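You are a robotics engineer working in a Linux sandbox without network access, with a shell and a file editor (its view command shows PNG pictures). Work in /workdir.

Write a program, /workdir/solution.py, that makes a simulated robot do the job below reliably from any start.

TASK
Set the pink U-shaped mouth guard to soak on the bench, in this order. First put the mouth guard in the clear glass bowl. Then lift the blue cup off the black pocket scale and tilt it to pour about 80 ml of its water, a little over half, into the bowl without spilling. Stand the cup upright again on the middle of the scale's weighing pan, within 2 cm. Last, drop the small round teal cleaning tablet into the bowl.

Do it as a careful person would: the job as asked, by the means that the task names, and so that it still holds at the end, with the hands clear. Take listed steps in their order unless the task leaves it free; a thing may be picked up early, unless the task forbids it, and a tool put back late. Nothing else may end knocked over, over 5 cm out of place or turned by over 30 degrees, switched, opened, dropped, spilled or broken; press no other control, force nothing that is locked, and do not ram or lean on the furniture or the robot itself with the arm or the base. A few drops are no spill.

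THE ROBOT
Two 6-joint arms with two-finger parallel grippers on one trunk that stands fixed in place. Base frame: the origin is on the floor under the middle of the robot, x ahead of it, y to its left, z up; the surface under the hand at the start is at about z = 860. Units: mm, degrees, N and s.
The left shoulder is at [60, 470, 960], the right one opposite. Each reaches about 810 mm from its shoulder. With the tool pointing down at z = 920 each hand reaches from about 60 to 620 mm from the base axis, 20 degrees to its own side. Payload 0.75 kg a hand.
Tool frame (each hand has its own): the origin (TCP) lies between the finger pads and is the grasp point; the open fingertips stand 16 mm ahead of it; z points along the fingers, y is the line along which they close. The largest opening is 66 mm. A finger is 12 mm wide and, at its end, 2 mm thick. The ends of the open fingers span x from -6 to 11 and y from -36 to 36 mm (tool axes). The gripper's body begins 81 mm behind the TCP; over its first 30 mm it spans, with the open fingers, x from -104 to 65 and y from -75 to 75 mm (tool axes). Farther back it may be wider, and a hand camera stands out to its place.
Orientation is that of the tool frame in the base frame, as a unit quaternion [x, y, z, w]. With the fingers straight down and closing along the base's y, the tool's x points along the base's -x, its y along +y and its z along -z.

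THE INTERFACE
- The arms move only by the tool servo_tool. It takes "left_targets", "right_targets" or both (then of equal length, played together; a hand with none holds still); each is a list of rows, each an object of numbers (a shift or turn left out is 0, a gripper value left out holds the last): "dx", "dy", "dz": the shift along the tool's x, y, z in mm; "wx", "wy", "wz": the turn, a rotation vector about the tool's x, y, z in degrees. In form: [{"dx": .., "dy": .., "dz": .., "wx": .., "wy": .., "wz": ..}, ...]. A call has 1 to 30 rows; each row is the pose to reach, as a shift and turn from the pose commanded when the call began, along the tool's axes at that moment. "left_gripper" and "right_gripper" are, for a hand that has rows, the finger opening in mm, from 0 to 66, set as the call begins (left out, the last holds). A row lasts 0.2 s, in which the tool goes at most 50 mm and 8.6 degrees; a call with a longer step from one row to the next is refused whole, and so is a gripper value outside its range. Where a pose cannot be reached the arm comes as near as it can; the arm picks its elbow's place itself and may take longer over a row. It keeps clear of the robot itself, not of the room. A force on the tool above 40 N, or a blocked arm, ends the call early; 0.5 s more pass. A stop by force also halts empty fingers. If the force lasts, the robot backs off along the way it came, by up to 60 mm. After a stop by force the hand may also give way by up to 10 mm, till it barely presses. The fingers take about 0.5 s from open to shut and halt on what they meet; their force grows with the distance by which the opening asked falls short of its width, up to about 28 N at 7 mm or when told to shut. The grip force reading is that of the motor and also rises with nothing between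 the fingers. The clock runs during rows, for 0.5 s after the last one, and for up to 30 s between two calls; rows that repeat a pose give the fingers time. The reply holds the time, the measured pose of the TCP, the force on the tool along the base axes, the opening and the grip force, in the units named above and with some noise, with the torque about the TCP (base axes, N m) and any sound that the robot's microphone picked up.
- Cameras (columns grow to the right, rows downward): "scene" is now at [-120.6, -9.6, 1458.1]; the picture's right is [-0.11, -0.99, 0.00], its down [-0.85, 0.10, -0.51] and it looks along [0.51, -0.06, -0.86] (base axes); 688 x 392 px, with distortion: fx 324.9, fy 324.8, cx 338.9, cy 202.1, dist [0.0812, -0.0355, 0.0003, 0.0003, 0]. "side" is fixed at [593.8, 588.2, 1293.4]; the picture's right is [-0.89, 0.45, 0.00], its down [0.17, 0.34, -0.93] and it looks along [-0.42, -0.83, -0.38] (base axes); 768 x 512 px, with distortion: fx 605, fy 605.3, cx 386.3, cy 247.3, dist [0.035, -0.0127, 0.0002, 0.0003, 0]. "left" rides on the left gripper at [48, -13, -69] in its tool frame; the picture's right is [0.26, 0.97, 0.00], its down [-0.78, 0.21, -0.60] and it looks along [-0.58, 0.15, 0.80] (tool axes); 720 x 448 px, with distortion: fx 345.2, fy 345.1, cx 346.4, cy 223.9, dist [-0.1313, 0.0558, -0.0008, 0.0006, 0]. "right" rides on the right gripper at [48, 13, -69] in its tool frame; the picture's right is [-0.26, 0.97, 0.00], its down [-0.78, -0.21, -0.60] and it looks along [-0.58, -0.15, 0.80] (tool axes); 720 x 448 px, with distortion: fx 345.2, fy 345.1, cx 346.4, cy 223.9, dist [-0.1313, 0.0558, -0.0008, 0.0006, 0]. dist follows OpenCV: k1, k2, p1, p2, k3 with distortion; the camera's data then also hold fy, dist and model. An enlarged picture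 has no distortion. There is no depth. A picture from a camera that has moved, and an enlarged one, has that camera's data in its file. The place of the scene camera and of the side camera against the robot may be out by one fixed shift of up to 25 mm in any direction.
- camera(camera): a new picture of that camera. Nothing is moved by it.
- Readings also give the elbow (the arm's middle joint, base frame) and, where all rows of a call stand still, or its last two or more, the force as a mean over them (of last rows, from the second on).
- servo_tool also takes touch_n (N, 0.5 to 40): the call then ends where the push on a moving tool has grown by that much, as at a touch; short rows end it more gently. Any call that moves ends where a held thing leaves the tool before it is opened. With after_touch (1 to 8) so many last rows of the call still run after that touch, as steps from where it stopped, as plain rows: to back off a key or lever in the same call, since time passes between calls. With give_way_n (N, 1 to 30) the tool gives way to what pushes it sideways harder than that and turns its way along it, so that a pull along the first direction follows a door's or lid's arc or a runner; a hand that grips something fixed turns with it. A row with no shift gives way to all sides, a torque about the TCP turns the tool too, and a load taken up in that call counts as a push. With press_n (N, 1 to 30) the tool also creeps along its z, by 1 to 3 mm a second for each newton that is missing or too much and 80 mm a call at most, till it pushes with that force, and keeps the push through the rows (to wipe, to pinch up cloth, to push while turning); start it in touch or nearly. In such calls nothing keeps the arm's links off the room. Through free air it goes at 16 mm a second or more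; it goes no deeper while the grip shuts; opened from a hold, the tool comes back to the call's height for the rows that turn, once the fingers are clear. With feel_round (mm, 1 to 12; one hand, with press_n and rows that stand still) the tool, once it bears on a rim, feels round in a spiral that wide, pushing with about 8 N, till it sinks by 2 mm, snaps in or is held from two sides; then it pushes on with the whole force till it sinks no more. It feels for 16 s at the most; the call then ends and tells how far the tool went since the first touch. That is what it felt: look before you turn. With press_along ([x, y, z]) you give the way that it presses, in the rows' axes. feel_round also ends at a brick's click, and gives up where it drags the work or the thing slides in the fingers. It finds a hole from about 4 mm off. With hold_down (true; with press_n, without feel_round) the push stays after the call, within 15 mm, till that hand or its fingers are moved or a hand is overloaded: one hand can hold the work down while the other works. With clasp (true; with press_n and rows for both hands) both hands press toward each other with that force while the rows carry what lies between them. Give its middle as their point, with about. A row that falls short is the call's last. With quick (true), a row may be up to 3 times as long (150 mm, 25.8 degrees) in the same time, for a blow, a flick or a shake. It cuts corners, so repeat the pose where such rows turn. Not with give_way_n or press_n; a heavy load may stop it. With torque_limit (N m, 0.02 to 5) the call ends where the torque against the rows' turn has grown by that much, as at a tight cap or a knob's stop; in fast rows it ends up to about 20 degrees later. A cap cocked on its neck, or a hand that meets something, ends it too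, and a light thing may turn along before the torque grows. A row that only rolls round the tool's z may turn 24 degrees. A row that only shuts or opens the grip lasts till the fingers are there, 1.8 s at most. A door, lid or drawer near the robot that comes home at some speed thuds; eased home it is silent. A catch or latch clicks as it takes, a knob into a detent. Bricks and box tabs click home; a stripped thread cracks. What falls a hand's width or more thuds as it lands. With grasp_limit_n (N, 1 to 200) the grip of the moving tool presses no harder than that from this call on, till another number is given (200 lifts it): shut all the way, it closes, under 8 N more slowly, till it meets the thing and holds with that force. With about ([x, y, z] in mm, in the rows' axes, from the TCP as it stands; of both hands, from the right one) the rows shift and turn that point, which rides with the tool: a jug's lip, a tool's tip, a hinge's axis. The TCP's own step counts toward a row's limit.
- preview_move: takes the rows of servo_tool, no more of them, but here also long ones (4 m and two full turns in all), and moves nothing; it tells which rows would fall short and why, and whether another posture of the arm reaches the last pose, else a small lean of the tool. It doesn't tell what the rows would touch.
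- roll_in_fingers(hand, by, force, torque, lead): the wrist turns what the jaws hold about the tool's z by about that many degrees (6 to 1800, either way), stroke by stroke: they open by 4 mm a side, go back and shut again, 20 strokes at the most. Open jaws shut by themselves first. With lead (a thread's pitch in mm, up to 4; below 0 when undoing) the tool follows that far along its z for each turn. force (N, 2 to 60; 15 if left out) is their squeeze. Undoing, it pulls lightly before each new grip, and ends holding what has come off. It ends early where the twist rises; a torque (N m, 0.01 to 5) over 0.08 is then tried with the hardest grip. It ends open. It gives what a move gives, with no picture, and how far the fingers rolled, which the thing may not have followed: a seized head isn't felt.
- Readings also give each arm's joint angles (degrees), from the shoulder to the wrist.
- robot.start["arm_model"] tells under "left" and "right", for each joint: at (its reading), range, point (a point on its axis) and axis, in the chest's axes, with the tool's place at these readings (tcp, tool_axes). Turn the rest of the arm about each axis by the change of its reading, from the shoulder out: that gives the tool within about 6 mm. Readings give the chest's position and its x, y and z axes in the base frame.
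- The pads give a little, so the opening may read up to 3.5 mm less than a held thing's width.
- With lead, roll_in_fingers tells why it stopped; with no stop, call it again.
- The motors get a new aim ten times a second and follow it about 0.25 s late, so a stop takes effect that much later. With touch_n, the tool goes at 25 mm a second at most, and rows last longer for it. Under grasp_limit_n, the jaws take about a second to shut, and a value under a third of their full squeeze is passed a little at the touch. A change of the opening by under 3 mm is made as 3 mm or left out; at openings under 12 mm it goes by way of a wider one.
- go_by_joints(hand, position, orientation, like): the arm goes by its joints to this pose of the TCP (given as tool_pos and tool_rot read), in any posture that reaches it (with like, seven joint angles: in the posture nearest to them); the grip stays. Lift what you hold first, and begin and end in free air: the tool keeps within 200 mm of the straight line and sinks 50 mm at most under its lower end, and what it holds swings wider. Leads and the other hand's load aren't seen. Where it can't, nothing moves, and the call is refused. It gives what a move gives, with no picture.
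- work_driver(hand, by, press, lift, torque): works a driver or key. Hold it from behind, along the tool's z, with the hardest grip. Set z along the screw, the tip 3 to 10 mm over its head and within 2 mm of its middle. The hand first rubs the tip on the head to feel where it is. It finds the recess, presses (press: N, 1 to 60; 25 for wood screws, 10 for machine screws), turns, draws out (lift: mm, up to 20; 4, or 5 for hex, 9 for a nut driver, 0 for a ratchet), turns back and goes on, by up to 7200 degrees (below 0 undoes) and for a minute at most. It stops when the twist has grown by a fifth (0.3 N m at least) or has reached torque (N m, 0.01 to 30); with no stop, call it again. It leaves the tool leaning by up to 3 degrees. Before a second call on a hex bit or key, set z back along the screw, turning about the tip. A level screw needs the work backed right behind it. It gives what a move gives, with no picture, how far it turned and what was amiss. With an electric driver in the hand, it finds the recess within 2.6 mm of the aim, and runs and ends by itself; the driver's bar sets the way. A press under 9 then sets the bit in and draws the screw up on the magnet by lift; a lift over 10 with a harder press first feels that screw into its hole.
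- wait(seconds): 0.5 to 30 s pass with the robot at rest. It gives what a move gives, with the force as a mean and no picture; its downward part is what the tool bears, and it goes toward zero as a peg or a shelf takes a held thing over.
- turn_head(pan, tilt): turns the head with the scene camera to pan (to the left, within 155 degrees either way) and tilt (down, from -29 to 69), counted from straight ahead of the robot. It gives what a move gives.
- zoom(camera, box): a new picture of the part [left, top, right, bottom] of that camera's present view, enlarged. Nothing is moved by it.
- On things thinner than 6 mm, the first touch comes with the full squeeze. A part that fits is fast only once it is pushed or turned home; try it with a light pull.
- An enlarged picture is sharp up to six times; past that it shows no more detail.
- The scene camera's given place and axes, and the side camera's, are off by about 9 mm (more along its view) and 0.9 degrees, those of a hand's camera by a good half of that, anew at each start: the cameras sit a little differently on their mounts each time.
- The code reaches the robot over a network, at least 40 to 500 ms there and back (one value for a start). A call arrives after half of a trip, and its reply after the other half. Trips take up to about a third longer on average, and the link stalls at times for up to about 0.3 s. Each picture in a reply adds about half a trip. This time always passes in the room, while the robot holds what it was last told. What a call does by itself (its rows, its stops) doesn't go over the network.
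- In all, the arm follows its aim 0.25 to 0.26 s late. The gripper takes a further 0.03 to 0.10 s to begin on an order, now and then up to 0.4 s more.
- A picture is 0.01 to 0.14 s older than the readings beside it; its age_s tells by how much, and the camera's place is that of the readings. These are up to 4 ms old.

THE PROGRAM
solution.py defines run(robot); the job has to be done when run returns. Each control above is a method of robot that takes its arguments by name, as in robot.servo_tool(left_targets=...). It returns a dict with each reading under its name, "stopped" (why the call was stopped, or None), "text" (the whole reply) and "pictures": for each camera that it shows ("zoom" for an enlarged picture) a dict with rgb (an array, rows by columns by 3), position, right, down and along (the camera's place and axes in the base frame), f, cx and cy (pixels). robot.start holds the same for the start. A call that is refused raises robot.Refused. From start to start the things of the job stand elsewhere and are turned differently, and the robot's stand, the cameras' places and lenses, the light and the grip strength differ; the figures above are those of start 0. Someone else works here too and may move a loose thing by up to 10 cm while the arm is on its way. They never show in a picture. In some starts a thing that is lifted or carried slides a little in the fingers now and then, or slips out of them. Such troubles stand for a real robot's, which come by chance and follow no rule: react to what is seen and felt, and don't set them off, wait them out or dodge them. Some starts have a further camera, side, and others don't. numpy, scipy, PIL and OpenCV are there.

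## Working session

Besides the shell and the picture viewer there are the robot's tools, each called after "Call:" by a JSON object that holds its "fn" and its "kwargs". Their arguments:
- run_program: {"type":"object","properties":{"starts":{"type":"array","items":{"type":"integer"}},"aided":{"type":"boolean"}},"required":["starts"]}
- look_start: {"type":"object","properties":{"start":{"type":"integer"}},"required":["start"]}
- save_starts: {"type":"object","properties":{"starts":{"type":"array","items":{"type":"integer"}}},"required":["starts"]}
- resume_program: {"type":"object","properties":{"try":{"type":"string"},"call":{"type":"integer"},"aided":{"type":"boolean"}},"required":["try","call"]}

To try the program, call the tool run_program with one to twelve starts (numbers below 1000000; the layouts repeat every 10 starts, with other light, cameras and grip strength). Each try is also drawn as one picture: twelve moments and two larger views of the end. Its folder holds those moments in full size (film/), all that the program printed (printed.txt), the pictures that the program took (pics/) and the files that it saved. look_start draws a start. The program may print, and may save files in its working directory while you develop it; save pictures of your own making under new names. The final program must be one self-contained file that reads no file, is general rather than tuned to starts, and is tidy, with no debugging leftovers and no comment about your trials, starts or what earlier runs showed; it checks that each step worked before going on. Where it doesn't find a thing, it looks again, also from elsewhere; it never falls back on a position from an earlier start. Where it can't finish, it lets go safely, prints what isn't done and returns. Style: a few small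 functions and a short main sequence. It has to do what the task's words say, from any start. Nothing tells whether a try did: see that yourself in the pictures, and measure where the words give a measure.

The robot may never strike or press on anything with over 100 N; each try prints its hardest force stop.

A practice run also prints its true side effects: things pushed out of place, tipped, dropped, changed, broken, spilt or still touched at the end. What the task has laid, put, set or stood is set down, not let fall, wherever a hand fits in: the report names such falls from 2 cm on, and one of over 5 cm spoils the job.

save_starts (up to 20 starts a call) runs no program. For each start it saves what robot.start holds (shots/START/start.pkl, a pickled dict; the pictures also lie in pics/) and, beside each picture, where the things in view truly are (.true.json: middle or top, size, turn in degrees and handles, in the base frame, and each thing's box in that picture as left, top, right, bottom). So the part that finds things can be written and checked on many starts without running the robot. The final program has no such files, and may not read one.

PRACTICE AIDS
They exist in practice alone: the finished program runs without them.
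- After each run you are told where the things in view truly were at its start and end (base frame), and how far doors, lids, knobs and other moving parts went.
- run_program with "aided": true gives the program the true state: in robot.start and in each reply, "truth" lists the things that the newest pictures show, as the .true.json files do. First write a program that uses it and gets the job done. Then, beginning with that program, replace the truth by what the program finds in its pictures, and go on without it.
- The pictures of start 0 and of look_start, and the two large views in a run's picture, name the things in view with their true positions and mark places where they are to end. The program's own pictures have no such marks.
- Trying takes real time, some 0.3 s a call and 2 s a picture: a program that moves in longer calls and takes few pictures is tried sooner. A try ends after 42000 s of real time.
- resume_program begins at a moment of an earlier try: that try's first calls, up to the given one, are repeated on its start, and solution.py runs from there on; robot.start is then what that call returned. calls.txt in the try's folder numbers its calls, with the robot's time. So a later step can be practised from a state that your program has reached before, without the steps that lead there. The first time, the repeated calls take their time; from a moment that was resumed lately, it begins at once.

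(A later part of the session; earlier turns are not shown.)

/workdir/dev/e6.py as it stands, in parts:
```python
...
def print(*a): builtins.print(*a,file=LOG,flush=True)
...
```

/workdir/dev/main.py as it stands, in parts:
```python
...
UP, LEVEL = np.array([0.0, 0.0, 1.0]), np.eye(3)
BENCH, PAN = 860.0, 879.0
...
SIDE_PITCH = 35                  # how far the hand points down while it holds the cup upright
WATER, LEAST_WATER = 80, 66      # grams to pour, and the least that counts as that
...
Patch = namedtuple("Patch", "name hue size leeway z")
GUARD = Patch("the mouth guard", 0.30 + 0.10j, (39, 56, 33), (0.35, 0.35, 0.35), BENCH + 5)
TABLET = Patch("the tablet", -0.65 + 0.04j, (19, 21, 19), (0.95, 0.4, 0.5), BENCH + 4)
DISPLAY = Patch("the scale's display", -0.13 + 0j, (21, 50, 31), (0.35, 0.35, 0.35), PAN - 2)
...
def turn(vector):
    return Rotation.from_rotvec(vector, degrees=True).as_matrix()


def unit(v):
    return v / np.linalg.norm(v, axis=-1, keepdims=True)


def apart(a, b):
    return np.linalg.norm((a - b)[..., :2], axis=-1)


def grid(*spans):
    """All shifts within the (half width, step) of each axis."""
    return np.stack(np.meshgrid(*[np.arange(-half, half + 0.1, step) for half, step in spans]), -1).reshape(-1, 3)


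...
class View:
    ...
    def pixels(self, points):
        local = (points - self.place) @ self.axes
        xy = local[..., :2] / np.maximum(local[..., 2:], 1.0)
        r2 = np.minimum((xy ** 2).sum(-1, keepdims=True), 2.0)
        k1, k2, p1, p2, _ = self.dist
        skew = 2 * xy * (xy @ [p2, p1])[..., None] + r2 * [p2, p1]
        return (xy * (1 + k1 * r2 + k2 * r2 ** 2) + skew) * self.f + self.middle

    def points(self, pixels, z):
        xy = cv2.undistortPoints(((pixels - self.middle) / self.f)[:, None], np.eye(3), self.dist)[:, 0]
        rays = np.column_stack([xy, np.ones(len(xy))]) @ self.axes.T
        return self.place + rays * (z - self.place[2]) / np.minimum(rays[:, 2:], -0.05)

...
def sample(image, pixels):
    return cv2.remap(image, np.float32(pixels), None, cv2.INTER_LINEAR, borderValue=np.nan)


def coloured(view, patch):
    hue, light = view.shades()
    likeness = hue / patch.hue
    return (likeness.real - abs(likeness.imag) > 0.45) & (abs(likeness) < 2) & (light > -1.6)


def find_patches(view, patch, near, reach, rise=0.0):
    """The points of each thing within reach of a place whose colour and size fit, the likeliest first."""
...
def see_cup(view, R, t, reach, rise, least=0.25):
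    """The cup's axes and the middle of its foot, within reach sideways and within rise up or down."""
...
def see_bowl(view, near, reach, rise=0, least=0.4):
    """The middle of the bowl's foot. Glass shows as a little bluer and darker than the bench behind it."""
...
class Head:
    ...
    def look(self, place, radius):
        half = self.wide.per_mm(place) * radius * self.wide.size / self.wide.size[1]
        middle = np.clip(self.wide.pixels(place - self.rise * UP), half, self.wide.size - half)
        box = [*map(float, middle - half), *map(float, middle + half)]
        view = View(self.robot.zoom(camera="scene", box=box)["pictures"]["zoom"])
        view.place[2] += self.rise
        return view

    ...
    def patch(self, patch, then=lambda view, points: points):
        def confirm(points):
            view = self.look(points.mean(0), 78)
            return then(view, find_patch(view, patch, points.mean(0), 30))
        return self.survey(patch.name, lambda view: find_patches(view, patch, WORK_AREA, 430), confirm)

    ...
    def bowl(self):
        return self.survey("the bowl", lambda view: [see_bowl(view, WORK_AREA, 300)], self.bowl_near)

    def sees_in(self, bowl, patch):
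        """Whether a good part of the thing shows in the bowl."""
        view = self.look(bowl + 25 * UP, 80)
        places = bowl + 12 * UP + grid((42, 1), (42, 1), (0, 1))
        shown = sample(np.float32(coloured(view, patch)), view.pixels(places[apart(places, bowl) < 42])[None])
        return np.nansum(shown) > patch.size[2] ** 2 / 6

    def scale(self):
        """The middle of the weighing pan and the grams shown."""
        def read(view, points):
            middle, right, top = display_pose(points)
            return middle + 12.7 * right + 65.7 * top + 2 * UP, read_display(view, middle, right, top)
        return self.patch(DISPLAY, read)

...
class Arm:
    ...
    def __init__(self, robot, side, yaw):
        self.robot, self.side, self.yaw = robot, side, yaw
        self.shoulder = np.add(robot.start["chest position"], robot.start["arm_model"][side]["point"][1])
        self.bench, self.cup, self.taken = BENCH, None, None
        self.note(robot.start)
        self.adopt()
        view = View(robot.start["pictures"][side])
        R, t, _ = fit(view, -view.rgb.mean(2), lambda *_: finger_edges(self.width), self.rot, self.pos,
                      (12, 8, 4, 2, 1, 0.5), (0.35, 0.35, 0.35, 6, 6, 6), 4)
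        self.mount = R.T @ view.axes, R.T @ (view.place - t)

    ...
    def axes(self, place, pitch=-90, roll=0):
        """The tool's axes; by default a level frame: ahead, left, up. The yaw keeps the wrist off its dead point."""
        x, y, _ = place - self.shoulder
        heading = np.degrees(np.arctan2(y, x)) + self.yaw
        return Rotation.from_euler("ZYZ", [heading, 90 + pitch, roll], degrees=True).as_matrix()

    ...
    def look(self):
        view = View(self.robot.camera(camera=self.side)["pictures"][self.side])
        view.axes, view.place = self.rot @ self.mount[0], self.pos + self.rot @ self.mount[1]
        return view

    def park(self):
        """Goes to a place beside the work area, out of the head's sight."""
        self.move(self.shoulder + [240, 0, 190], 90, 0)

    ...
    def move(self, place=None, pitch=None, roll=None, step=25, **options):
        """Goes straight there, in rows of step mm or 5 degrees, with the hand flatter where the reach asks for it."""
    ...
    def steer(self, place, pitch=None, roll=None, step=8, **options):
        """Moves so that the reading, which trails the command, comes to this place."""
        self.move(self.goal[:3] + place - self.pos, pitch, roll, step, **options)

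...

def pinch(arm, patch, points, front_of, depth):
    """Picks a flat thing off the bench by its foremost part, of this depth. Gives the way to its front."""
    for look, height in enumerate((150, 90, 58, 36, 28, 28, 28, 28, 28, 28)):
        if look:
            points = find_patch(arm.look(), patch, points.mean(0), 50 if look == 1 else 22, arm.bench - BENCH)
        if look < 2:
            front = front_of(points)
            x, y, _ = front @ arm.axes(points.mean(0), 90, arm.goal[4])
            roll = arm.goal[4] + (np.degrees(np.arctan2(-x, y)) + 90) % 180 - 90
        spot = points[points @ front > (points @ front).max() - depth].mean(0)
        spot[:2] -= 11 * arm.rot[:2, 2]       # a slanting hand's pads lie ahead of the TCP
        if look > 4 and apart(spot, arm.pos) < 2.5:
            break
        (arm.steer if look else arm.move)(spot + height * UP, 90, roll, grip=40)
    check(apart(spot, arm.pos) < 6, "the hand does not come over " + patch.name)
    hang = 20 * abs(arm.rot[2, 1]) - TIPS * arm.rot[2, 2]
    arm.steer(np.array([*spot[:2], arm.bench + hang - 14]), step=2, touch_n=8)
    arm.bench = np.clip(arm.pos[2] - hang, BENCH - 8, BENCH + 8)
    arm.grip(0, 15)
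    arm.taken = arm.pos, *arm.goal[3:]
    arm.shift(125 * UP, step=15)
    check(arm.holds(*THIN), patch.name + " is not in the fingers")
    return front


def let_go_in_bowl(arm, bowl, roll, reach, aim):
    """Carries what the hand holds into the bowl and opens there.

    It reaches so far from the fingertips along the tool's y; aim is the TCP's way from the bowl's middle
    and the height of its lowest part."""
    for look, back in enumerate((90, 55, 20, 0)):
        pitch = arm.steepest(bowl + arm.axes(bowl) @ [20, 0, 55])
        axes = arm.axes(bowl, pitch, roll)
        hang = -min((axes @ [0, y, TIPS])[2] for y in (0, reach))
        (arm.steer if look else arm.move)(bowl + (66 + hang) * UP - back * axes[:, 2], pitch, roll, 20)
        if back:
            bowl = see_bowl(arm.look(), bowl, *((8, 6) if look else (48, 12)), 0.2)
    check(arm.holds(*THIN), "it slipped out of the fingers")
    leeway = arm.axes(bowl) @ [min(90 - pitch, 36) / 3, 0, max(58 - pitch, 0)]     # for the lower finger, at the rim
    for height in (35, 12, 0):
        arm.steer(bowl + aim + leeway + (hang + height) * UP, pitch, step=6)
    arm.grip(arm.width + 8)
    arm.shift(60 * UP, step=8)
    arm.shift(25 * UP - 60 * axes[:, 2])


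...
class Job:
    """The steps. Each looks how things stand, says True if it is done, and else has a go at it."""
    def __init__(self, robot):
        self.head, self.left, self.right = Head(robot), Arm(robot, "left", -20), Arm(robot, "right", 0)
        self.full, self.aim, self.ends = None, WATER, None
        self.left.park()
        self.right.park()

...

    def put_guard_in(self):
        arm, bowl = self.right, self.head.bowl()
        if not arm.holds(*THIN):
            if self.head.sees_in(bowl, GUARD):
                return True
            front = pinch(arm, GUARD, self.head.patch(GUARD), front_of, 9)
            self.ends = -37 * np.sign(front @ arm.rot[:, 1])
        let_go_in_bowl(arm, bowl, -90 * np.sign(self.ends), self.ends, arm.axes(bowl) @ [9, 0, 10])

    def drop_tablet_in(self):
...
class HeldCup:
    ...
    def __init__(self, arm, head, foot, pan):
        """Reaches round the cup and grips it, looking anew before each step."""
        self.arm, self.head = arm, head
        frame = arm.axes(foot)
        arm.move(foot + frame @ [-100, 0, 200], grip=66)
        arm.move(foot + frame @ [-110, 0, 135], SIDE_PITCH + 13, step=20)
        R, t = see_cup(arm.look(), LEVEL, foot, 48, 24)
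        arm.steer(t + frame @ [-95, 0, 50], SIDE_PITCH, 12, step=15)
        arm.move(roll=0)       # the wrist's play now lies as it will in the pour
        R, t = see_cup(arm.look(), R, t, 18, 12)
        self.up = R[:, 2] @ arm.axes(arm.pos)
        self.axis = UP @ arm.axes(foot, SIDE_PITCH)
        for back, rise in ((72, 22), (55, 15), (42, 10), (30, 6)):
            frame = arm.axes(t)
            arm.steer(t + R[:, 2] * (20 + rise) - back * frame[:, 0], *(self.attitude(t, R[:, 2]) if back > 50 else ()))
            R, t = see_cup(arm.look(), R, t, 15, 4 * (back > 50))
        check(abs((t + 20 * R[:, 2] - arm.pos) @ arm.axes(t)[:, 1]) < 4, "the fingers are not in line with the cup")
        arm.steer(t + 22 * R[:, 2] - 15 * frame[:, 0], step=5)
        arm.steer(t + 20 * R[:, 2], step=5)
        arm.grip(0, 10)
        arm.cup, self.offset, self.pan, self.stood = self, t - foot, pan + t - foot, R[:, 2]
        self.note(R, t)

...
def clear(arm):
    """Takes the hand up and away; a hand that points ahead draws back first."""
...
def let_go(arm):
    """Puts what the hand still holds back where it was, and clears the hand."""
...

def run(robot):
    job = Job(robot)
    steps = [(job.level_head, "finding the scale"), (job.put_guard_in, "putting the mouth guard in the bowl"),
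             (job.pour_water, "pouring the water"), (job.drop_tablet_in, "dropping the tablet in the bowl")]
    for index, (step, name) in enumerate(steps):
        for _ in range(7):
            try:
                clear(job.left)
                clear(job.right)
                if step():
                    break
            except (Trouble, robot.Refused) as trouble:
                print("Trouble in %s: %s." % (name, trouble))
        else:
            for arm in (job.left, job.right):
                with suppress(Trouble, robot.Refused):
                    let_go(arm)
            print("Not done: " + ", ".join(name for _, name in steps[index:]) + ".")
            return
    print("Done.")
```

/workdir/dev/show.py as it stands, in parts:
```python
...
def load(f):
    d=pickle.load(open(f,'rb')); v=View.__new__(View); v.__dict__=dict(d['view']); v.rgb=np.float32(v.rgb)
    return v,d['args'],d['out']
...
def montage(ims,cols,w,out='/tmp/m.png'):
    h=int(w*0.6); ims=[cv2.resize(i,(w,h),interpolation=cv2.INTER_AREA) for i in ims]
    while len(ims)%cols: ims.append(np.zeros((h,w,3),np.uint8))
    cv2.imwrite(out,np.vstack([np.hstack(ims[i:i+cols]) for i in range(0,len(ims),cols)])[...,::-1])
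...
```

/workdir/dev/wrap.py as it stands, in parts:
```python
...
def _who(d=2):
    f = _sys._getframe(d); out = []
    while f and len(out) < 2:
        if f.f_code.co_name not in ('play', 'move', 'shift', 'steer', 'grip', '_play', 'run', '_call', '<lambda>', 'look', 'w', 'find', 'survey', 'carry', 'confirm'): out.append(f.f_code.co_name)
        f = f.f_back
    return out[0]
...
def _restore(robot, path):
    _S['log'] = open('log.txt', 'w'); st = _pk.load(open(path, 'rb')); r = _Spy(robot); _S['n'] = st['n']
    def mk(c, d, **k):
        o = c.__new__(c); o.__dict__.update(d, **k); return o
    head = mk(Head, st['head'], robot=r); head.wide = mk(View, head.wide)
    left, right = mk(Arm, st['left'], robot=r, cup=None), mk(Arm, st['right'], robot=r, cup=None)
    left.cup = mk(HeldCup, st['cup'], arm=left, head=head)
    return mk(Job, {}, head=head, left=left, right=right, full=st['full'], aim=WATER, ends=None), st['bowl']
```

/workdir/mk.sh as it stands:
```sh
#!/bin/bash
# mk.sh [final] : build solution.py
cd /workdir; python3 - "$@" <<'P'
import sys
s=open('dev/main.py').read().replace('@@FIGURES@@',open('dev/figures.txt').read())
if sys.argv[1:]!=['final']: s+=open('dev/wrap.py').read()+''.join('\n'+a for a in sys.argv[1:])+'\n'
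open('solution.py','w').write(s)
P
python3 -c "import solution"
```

View /tmp/m.png

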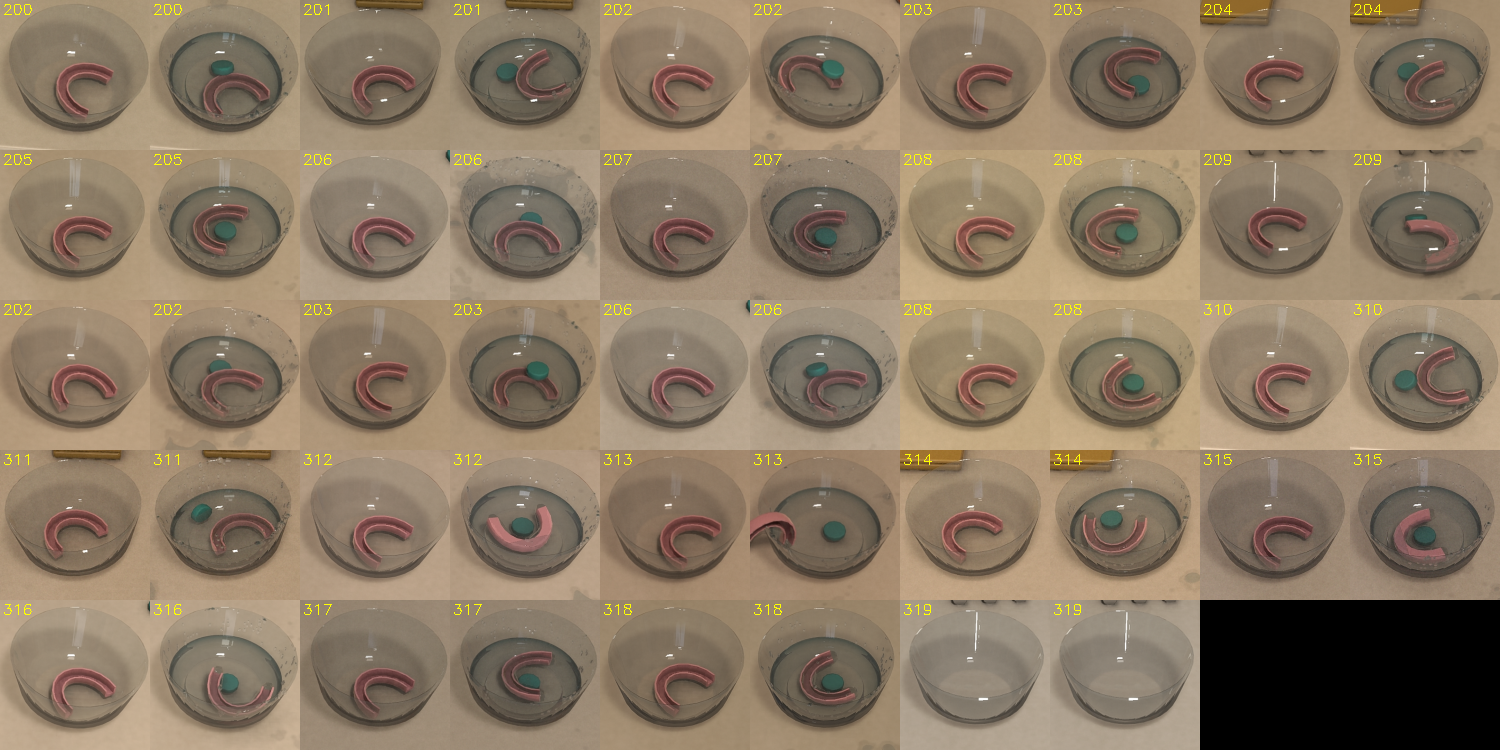

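```bash
cd /workdir/runs/035_start313; cat calls.txt | tail -7; python3 - <<'P'
import sys; sys.path.insert(0,'/workdir/dev')
from show import *
montage([cv2.imread(f)[...,::-1].copy() for f in ['z00.png','z01.png','z10.png']],3,520)
P
```

```text
96 131.5 s camera
97 133.2 s servo_tool
98 133.5 s zoom
99 133.9 s zoom
100 135.4 s servo_tool
101 135.7 s zoom
102 136.1 s zoom
```

View /tmp/m.png

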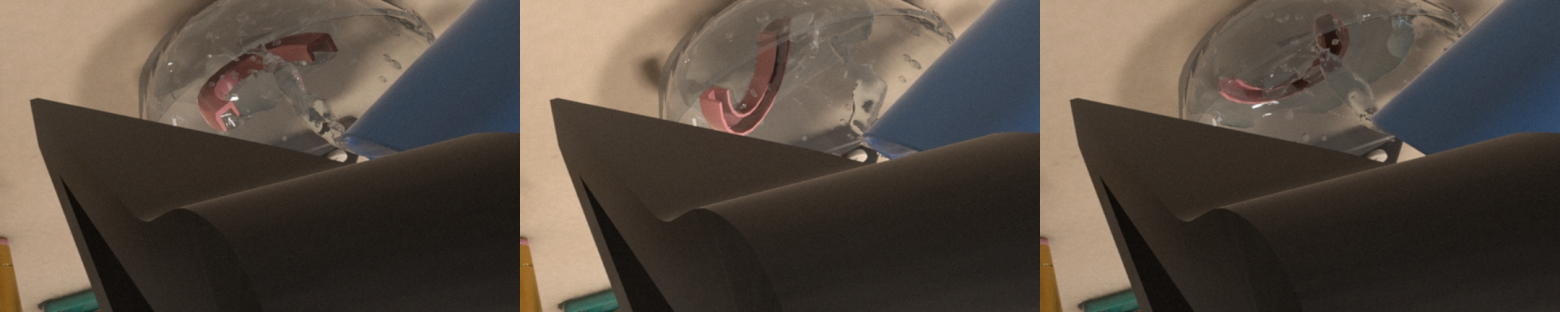

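```bash
cd /workdir/runs; cat > /tmp/ev.py <<'P'
import sys,glob; sys.path.insert(0,'/workdir/dev')
from show import *
out=[]
for d in sorted(glob.glob('03[234]_*')+glob.glob('021*')):
    fs=[f for f in sorted(glob.glob(d+'/v*see_bowl.pkl')) if load(f)[1][1]==24 and load(f)[2] is not None]
    r=[]
    for f,p in ((fs[1],GUARD),(fs[-2],GUARD),(fs[-1],GUARD),(fs[-1],TABLET)):
        v,a,b=load(f)
        ways=apart(v.points(np.argwhere(coloured(v,p))[:,::-1],BENCH+15),b) if coloured(v,p).any() else np.array([80])
        r.append('%.0f'%np.percentile(ways[ways<90],90) if (ways<90).any() else '-')
    out.append(d[-3:]+': '+' '.join(r))
print(' | '.join(out))
P
python3 /tmp/ev.py
```

```text
rt1: 30 25 24 31 | 104: 27 41 40 33 | 105: 28 30 30 10 | 106: 30 39 42 24 | 107: 33 32 35 14 | 108: 30 27 27 10 | 109: 30 35 37 24 | 200: 31 31 34 22 | 201: 29 41 38 31 | 202: 29 39 39 27 | 203: 29 27 42 20 | 204: 28 26 25 31 | 205: 27 31 32 11 | 206: 30 28 29 25 | 207: 29 27 27 12 | 208: 30 36 31 10 | 209: 32 31 32 26 | 202: 31 27 30 25 | 203: 29 28 30 25 | 206: 30 30 34 22 | 208: 33 37 29 15 | 310: 30 36 39 23 | 311: 28 37 36 43 | 312: 29 35 31 16 | 313: 35 77 77 17 | 314: 29 36 36 30 | 315: 28 41 27 11 | 316: 30 35 37 11 | 317: 30 27 39 13 | 318: 29 30 30 14 | 319: 80 - - 80
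```

```bash
cd /workdir; python3 - <<'P'
s=open('dev/main.py').read()
def rep(a,b):
    global s
    assert s.count(a)==1,(s.count(a),a)
    s=s.replace(a,b)
a=s.index('        """Whether a good part of the thing shows'); b=s.index('    def scale(self):')
s=s[:a]+'''        """Whether the thing shows in the bowl, and hardly any of it on or beside the rim."""
        view = self.look(bowl + 25 * UP, 90)
        places = bowl + 15 * UP + grid((85, 1), (85, 1), (0, 1))
        shown = sample(np.float32(coloured(view, patch)), view.pixels(places)[None])[0] > 0.5
        inside = shown & (apart(places, bowl) < 50)
        return inside.sum() > max(patch.size[2] ** 2 / 6, 0.88 * shown.sum())

'''+s[b:]
rep("50 if look == 1 else 22","70 if look == 1 else 22")
rep('''        (arm.steer if look else arm.move)(spot + height * UP, 90, roll, grip=40)
''','''        (arm.steer if look else arm.move)(arm.viewpoint(spot + height * UP, 90, roll, look), 90, roll, grip=40)
''')
rep('''        (arm.steer if look else arm.move)(bowl + (66 + hang) * UP - back * axes[:, 2], pitch, roll, 20)
''','''        place = arm.viewpoint(bowl + (66 + hang) * UP - back * axes[:, 2], pitch, roll, look)
        (arm.steer if look else arm.move)(place, pitch, roll, 20)
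''')
rep("(8, 6) if look else (48, 12)","(8, 6) if look else (60, 12)")
rep('''    def park(self):''','''    def viewpoint(self, place, pitch, roll, look):
        """A place shifted for the first two looks of a reach, as the camera sees little on its own side of the hand."""
        return place + (self.axes(place, pitch, roll) @ [30, 0, 0] + self.aside) * max(1 - 0.65 * look, 0)

    def park(self):''')
rep("self.bench, self.cup, self.taken = BENCH, None, None","self.bench, self.aside, self.cup, self.taken = BENCH, np.zeros(3), None, None")
rep('''        arm.move(foot + frame @ [-110, 0, 135], SIDE_PITCH + 13, step=20)
        R, t = see_cup(arm.look(), LEVEL, foot, 48, 24)''','''        arm.move(foot + frame @ [-110, 0, 135] + arm.aside, SIDE_PITCH + 13, step=20)
        R, t = see_cup(arm.look(), LEVEL, foot, 60, 24)''')
a=s.index('def run(robot):')
s=s[:a]+'''def see_through(robot, arms, step, name):
    """Has up to seven goes at a step; after trouble the hands look from elsewhere. Says whether it is done."""
    for go in range(7):
        try:
            for arm in arms:
                clear(arm)
            if step():
                return True
        except (Trouble, robot.Refused) as trouble:
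            print("Trouble in %s: %s." % (name, trouble))
            for arm in arms:
                arm.aside = turn(135 * go * UP) @ [20, 0, 0]
    return False


def run(robot):
    job = Job(robot)
    arms = job.left, job.right
    steps = [(job.level_head, "finding the scale"),
             (job.put_guard_in, "putting the mouth guard in the bowl"),
             (job.pour_water, "pouring the water and standing the cup back"),
             (job.put_guard_in, "keeping the mouth guard in the water"),
             (job.drop_tablet_in, "dropping the tablet in the bowl")]
    for index, (step, name) in enumerate(steps):
        if not see_through(robot, arms, step, name):
            for arm in arms:
                with suppress(Trouble, robot.Refused):
                    let_go(arm)
            print("Not done: " + "; ".join(name for _, name in steps[index:]) + ".")
            return
    print("Done.")
'''
open('dev/main.py','w').write(s)
P
sed -i "s/'carry', 'confirm'/'carry', 'confirm', 'see_through'/" dev/wrap.py
sed -i "s/robot=r, cup=None), mk(Arm, st\['right'\], robot=r, cup=None)/robot=r, cup=None, aside=np.zeros(3)), mk(Arm, st['right'], robot=r, cup=None, aside=np.zeros(3))/" dev/wrap.py
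./mk.sh; grep -n "l park" runs/034_start313/log.txt | cut -c1-60; python3 - <<'P'
import sys; sys.path.insert(0,'/workdir/dev')
from show import *
v,a,b=load('/workdir/runs/034_start313/v121_see_bowl.pkl')
for z in (0,40):
  for p in find_patches(v,GUARD._replace(leeway=(3,3,3)),b,150,z): print(z,p.mean(0)-b,cv2.minAreaRect(np.float32(p[:,:2]))[1])
print(len(find_patches(v,GUARD,b,150)))
P
```

```text
3:#1 l park pos [ 302.6  471.2 1142.8] att [90.  0.] lag [-2
105:#115 l park pos [ 301.8  468.3 1142.2] att [90.  0.] lag
0 [11.6 53.8  4.9] (41.68531799316406, 61.110050201416016)
40 [-21.1  54.4  44.9] (38.896671295166016, 57.021915435791016)
1
```

```bash
cd /workdir; sed -i 's/(39, 56, 33), (0.35, 0.35, 0.35), BENCH + 5)/(39, 55, 33), (0.35, 0.22, 0.35), BENCH + 5)/' dev/main.py; grep -h "patch mouth" runs/03[234]_*/log.txt runs/021*/log.txt | python3 -c "
import sys,re,numpy as np
L=[[float(x) for x in re.findall(r'\[([^\]]*)\]',l)[1].split()] for l in sys.stdin if '[' in l]
print(len(L),np.percentile(L,[0,2,50,98,100],axis=0).T)"
./mk.sh "def run(robot):
    job, bowl = _restore(robot, '/workdir/runs/034_start313/state.pkl'); job.left.cup = None
    job.left.note(robot.start); job.left.adopt()
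    print(see_through(job.left.robot, (job.left, job.right), job.put_guard_in, 'guard'))"
```

```text
225 [[30.3   31.996 39.7   46.204 47.8  ]
 [52.8   53.744 57.9   63.252 64.7  ]]
```

Call:
{"fn": "resume_program", "kwargs": {"try": "034_start313", "call": 115}}

```text
start 313: the program ran to its end; ended at 274 s after 68 calls; force stops 0; side effects: none; picture: runs/036_start313/film.png
truly, at the start (base frame, mm): mouth guard middle [353.0, -203.0, 865.0], turned 67.0 degrees; glass blending bowl middle [356.0, -58.0, 885.0], turned -16.0 degrees; rinse cup middle [373.0, 105.0, 927.0], turned -90.0 degrees; pocket scale pan top [373.0, 105.0, 879.0], turned -90.0 degrees; cleaning tablet middle [325.0, -291.0, 864.0], turned 6.0 degrees; tare button middle [309.0, 71.0, 879.0], slid to -0.0 (shut 0.0, open 3.0); pocket scale middle [353.0, 105.0, 869.0], turned -90.0 degrees; lipstick cap middle [543.0, 66.0, 910.0], turned -90.0 degrees; lipstick middle [543.0, 66.0, 893.0], turned -90.0 degrees; bronzer compact lid middle [543.0, -34.0, 872.0], turned to -0.0 degrees (shut 0.0, open 120.0); bronzer compact middle [543.0, -34.0, 864.0], turned -90.0 degrees; battery test button middle [531.0, -341.0, 883.0], slid to -0.0 (shut 0.0, open 3.0); bangle middle [532.0, 284.0, 867.0], turned -90.0 degrees; battery tester middle [563.0, -319.0, 877.0], turned -90.0 degrees; battery contact spring middle [592.0, -293.0, 887.0], slid to -0.0 (shut 0.0, open 3.0); jewelry dish middle [532.0, 306.0, 868.0], turned -90.0 degrees
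truly, at the end (base frame, mm): mouth guard middle [335.0, -8.0, 900.0], turned 115.0 degrees; glass blending bowl middle [356.0, -59.0, 885.0], turned -18.0 degrees; rinse cup middle [372.0, 107.0, 927.0], turned -89.0 degrees; pocket scale pan top [373.0, 105.0, 879.0], turned -90.0 degrees; cleaning tablet middle [325.0, -291.0, 864.0], turned 6.0 degrees; bronzer compact lid middle [543.0, -34.0, 872.0], turned to -0.0 degrees (shut 0.0, open 120.0); bronzer compact middle [543.0, -34.0, 864.0], turned -90.0 degrees; lipstick cap middle [543.0, 66.0, 910.0], turned -90.0 degrees; tare button middle [309.0, 71.0, 879.0], slid to -0.0 (shut 0.0, open 3.0); lipstick middle [543.0, 66.0, 893.0], turned -90.0 degrees; pocket scale middle [353.0, 105.0, 869.0], turned -90.0 degrees; distilled water bottle cap middle [542.0, 426.0, 1021.0], turned -90.0 degrees; aa battery middle [623.0, -162.0, 866.0], turned -90.0 degrees; toothbrush middle [648.0, 5.0, 868.0], turned 0.0 degrees; aa battery middle [623.0, -192.0, 866.0], turned -90.0 degrees; aa battery middle [623.0, -222.0, 866.0], turned -90.0 degrees
truly, parts that move: tare button slides from 0 (shut) to 3 (open) mm: -0 at the start, -0 to -0 on the way, -0 at the end; bronzer compact lid turns from 0 (shut) to 120 (open) degrees: -0 at the start, -0 to -0 on the way, -0 at the end; battery test button slides from 0 (shut) to 3 (open) mm: -0 at the start, -0 to -0 on the way, -0 at the end; battery contact spring slides from 0 (shut) to 3 (open) mm: -0 at the start, -0 to -0 on the way, -0 at the end; top middle bench drawer slides from 0 (shut) to 359 (open) mm: 0 at the start, 0 to 0 on the way, 0 at the end; monday morning lid turns from 0 (shut) to 110 (open) degrees: -0 at the start, -0 to -0 on the way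, -0 at the end; tuesday morning lid turns from 0 (shut) to 110 (open) degrees: -0 at the start, -0 to -0 on the way, -0 at the end; sunday morning lid turns from 0 (shut) to 110 (open) degrees: -0 at the start, -0 to -0 on the way, -0 at the end
Trouble in guard: the mouth guard is not to be seen.
Trouble in guard: the mouth guard is not to be seen.
Trouble in guard: the mouth guard is not to be seen.
Trouble in guard: the mouth guard is not to be seen.
Trouble in guard: the mouth guard is not to be seen.
Trouble in guard: the mouth guard is not to be seen.
Trouble in guard: the mouth guard is not to be seen.
False
```

```bash
cd /workdir; sed -i 's/(39, 55, 33), (0.35, 0.22, 0.35), BENCH + 5)/(39, 57, 33), (0.35, 0.24, 0.35), BENCH + 5)/' dev/main.py; cd runs; python3 - <<'P'
import sys,glob; sys.path.insert(0,'/workdir/dev')
from show import *
ims=[]
for f in sorted(glob.glob('036_start313/*patches.pkl')):
    v,a,b=load(f)
    if v.size[0]!=720: continue
    for z in (0,40):
        for p in find_patches(v,GUARD._replace(leeway=(1,1,1)),a[1],150,z): print(z,np.round(cv2.minAreaRect(np.float32(p[:,:2]))[1]),end='; ')
    ims.append(np.uint8(v.rgb))
montage(ims[:2],2,600)
P
```

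```text
0 [15. 68.]; 0 [16. 64.]; 
```

View /tmp/m.png

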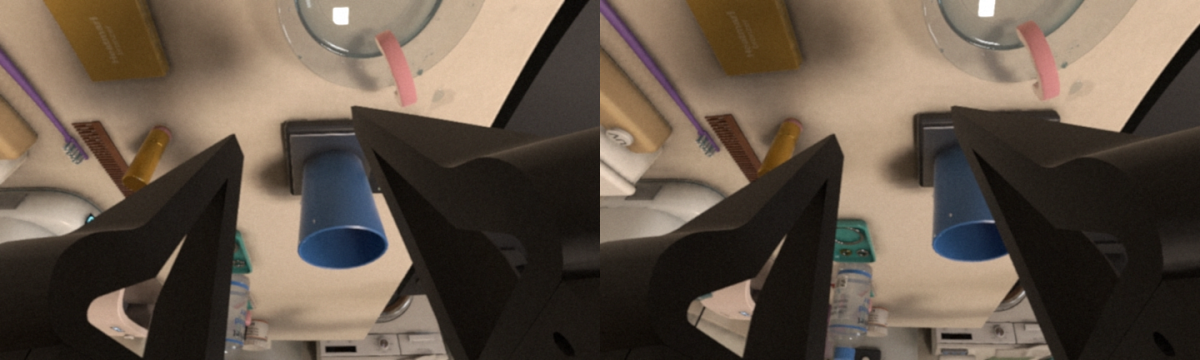

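```bash
cd /workdir; python3 - <<'P'
s=open('dev/main.py').read()
def rep(a,b):
    global s
    assert s.count(a)==1,(s.count(a),a)
    s=s.replace(a,b)
rep('''TABLET = Patch(''','''HUNG_GUARD = Patch("the mouth guard", 0.30 + 0.10j, (22, 52, 28), (0.95, 0.4, 0.45), BENCH + 52)
TABLET = Patch(''')
rep('''def pinch(arm, patch, points, front_of, depth):
    """Picks a flat thing off the bench by its foremost part, of this depth. Gives the way to its front."""''',
'''def pinch(arm, patch, points, front_of, depth, twist=0):
    """Picks a thing up by its foremost part, of this depth, and gives the way to its front.

    The fingers close along that way, turned by twist."""''')
rep("(np.degrees(np.arctan2(-x, y)) + 90) % 180","(np.degrees(np.arctan2(-x, y)) + twist + 90) % 180")
rep('''    arm.steer(np.array([*spot[:2], arm.bench + hang - 14]), step=2, touch_n=8)
    arm.bench = np.clip(arm.pos[2] - hang, BENCH - 8, BENCH + 8)
''','''    arm.steer(spot + (hang - 18) * UP, step=2, touch_n=8)
    if arm.pos[2] - hang < BENCH + 15:
        arm.bench = np.clip(arm.pos[2] - hang, BENCH - 8, BENCH + 8)
''')
rep("self.full, self.aim, self.ends = None, WATER, None","self.full, self.aim, self.hold = None, WATER, None")
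rep('''    def put_guard_in(self):''','''    def pick_up_guard(self, bowl):
        """Takes it by its bend or, if the water has tossed it astride the rim, by its outer leg.

        Gives the roll, reach and aim with which to lay it in the bowl."""
        arm = self.right
        if self.full:
            points = self.head.patch(HUNG_GUARD)
            if apart(points.mean(0), bowl) < 72:
                pinch(arm, HUNG_GUARD, points, lambda _: unit((points.mean(0) - bowl) * [1, 1, 0]), 18, 90)
                return 90, 0, 26 * UP
        ends = -np.sign(pinch(arm, GUARD, self.head.patch(GUARD), front_of, 9) @ arm.rot[:, 1])
        return -90 * ends, 37 * ends, arm.axes(bowl) @ [12, 0, 10]

    def put_guard_in(self):''')
rep('''            front = pinch(arm, GUARD, self.head.patch(GUARD), front_of, 9)
            self.ends = -37 * np.sign(front @ arm.rot[:, 1])
        let_go_in_bowl(arm, bowl, -90 * np.sign(self.ends), self.ends, arm.axes(bowl) @ [9, 0, 10])
''','''            self.hold = self.pick_up_guard(bowl)
        let_go_in_bowl(arm, bowl, *self.hold)
''')
rep("[min(90 - pitch, 36) / 3, 0,","[min(90 - pitch, 36) / 4, 0,")
open('dev/main.py','w').write(s)
P
./mk.sh "def run(robot):
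    job, bowl = _restore(robot, '/workdir/runs/034_start313/state.pkl'); job.left.cup = None
    job.left.note(robot.start); job.left.adopt()
    print(see_through(job.left.robot, (job.left, job.right), job.put_guard_in, 'guard'))"
```

```text
(no output)
```

Call:
{"fn": "resume_program", "kwargs": {"try": "034_start313", "call": 115}}

```text
start 313: the program ran to its end; ended at 233 s after 43 calls; force stops 0; side effects: none; picture: runs/037_start313/film.png
truly, at the start (base frame, mm): mouth guard middle [353.0, -203.0, 865.0], turned 67.0 degrees; glass blending bowl middle [356.0, -58.0, 885.0], turned -16.0 degrees; rinse cup middle [373.0, 105.0, 927.0], turned -90.0 degrees; pocket scale pan top [373.0, 105.0, 879.0], turned -90.0 degrees; cleaning tablet middle [325.0, -291.0, 864.0], turned 6.0 degrees; tare button middle [309.0, 71.0, 879.0], slid to -0.0 (shut 0.0, open 3.0); pocket scale middle [353.0, 105.0, 869.0], turned -90.0 degrees; lipstick cap middle [543.0, 66.0, 910.0], turned -90.0 degrees; lipstick middle [543.0, 66.0, 893.0], turned -90.0 degrees; bronzer compact lid middle [543.0, -34.0, 872.0], turned to -0.0 degrees (shut 0.0, open 120.0); bronzer compact middle [543.0, -34.0, 864.0], turned -90.0 degrees; battery test button middle [531.0, -341.0, 883.0], slid to -0.0 (shut 0.0, open 3.0); bangle middle [532.0, 284.0, 867.0], turned -90.0 degrees; battery tester middle [563.0, -319.0, 877.0], turned -90.0 degrees; battery contact spring middle [592.0, -293.0, 887.0], slid to -0.0 (shut 0.0, open 3.0); jewelry dish middle [532.0, 306.0, 868.0], turned -90.0 degrees
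truly, at the end (base frame, mm): mouth guard middle [368.0, -59.0, 876.0], turned -36.0 degrees; glass blending bowl middle [357.0, -64.0, 885.0], turned -16.0 degrees; rinse cup middle [372.0, 107.0, 927.0], turned -89.0 degrees; pocket scale pan top [373.0, 105.0, 879.0], turned -90.0 degrees; cleaning tablet middle [325.0, -291.0, 864.0], turned 6.0 degrees; distilled water bottle cap middle [542.0, 426.0, 1021.0], turned -90.0 degrees; distilled water bottle middle [542.0, 426.0, 943.0], turned -90.0 degrees; monday morning lid middle [516.0, -462.0, 884.0], turned to -0.0 degrees (shut 0.0, open 110.0); tuesday morning lid middle [516.0, -488.0, 884.0], turned to -0.0 degrees (shut 0.0, open 110.0); sunday morning lid middle [516.0, -435.0, 884.0], turned to -0.0 degrees (shut 0.0, open 110.0); wednesday morning lid middle [516.0, -514.0, 884.0], turned to -0.0 degrees (shut 0.0, open 110.0); thursday morning lid middle [516.0, -541.0, 884.0], turned to -0.0 degrees (shut 0.0, open 110.0); friday morning lid middle [516.0, -567.0, 884.0], turned to -0.0 degrees (shut 0.0, open 110.0); morning pill organizer middle [518.0, -514.0, 871.0], turned -90.0 degrees; saturday morning lid middle [516.0, -594.0, 884.0], turned to -0.0 degrees (shut 0.0, open 110.0); press-on nail strip middle [532.0, 536.0, 866.0], turned -90.0 degrees
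truly, parts that move: tare button slides from 0 (shut) to 3 (open) mm: -0 at the start, -0 to -0 on the way, -0 at the end; bronzer compact lid turns from 0 (shut) to 120 (open) degrees: -0 at the start, -0 to -0 on the way, -0 at the end; battery test button slides from 0 (shut) to 3 (open) mm: -0 at the start, -0 to -0 on the way, -0 at the end; battery contact spring slides from 0 (shut) to 3 (open) mm: -0 at the start, -0 to -0 on the way, -0 at the end; monday morning lid turns from 0 (shut) to 110 (open) degrees: -0 at the start, -0 to -0 on the way, -0 at the end; tuesday morning lid turns from 0 (shut) to 110 (open) degrees: -0 at the start, -0 to -0 on the way, -0 at the end; sunday morning lid turns from 0 (shut) to 110 (open) degrees: -0 at the start, -0 to -0 on the way, -0 at the end; wednesday morning lid turns from 0 (shut) to 110 (open) degrees: -0 at the start, -0 to -0 on the way, -0 at the end
True
```

```bash
cd /workdir; ./mk.sh; cp dev/main.py dev/main_038.py
```

```text
(no output)
```

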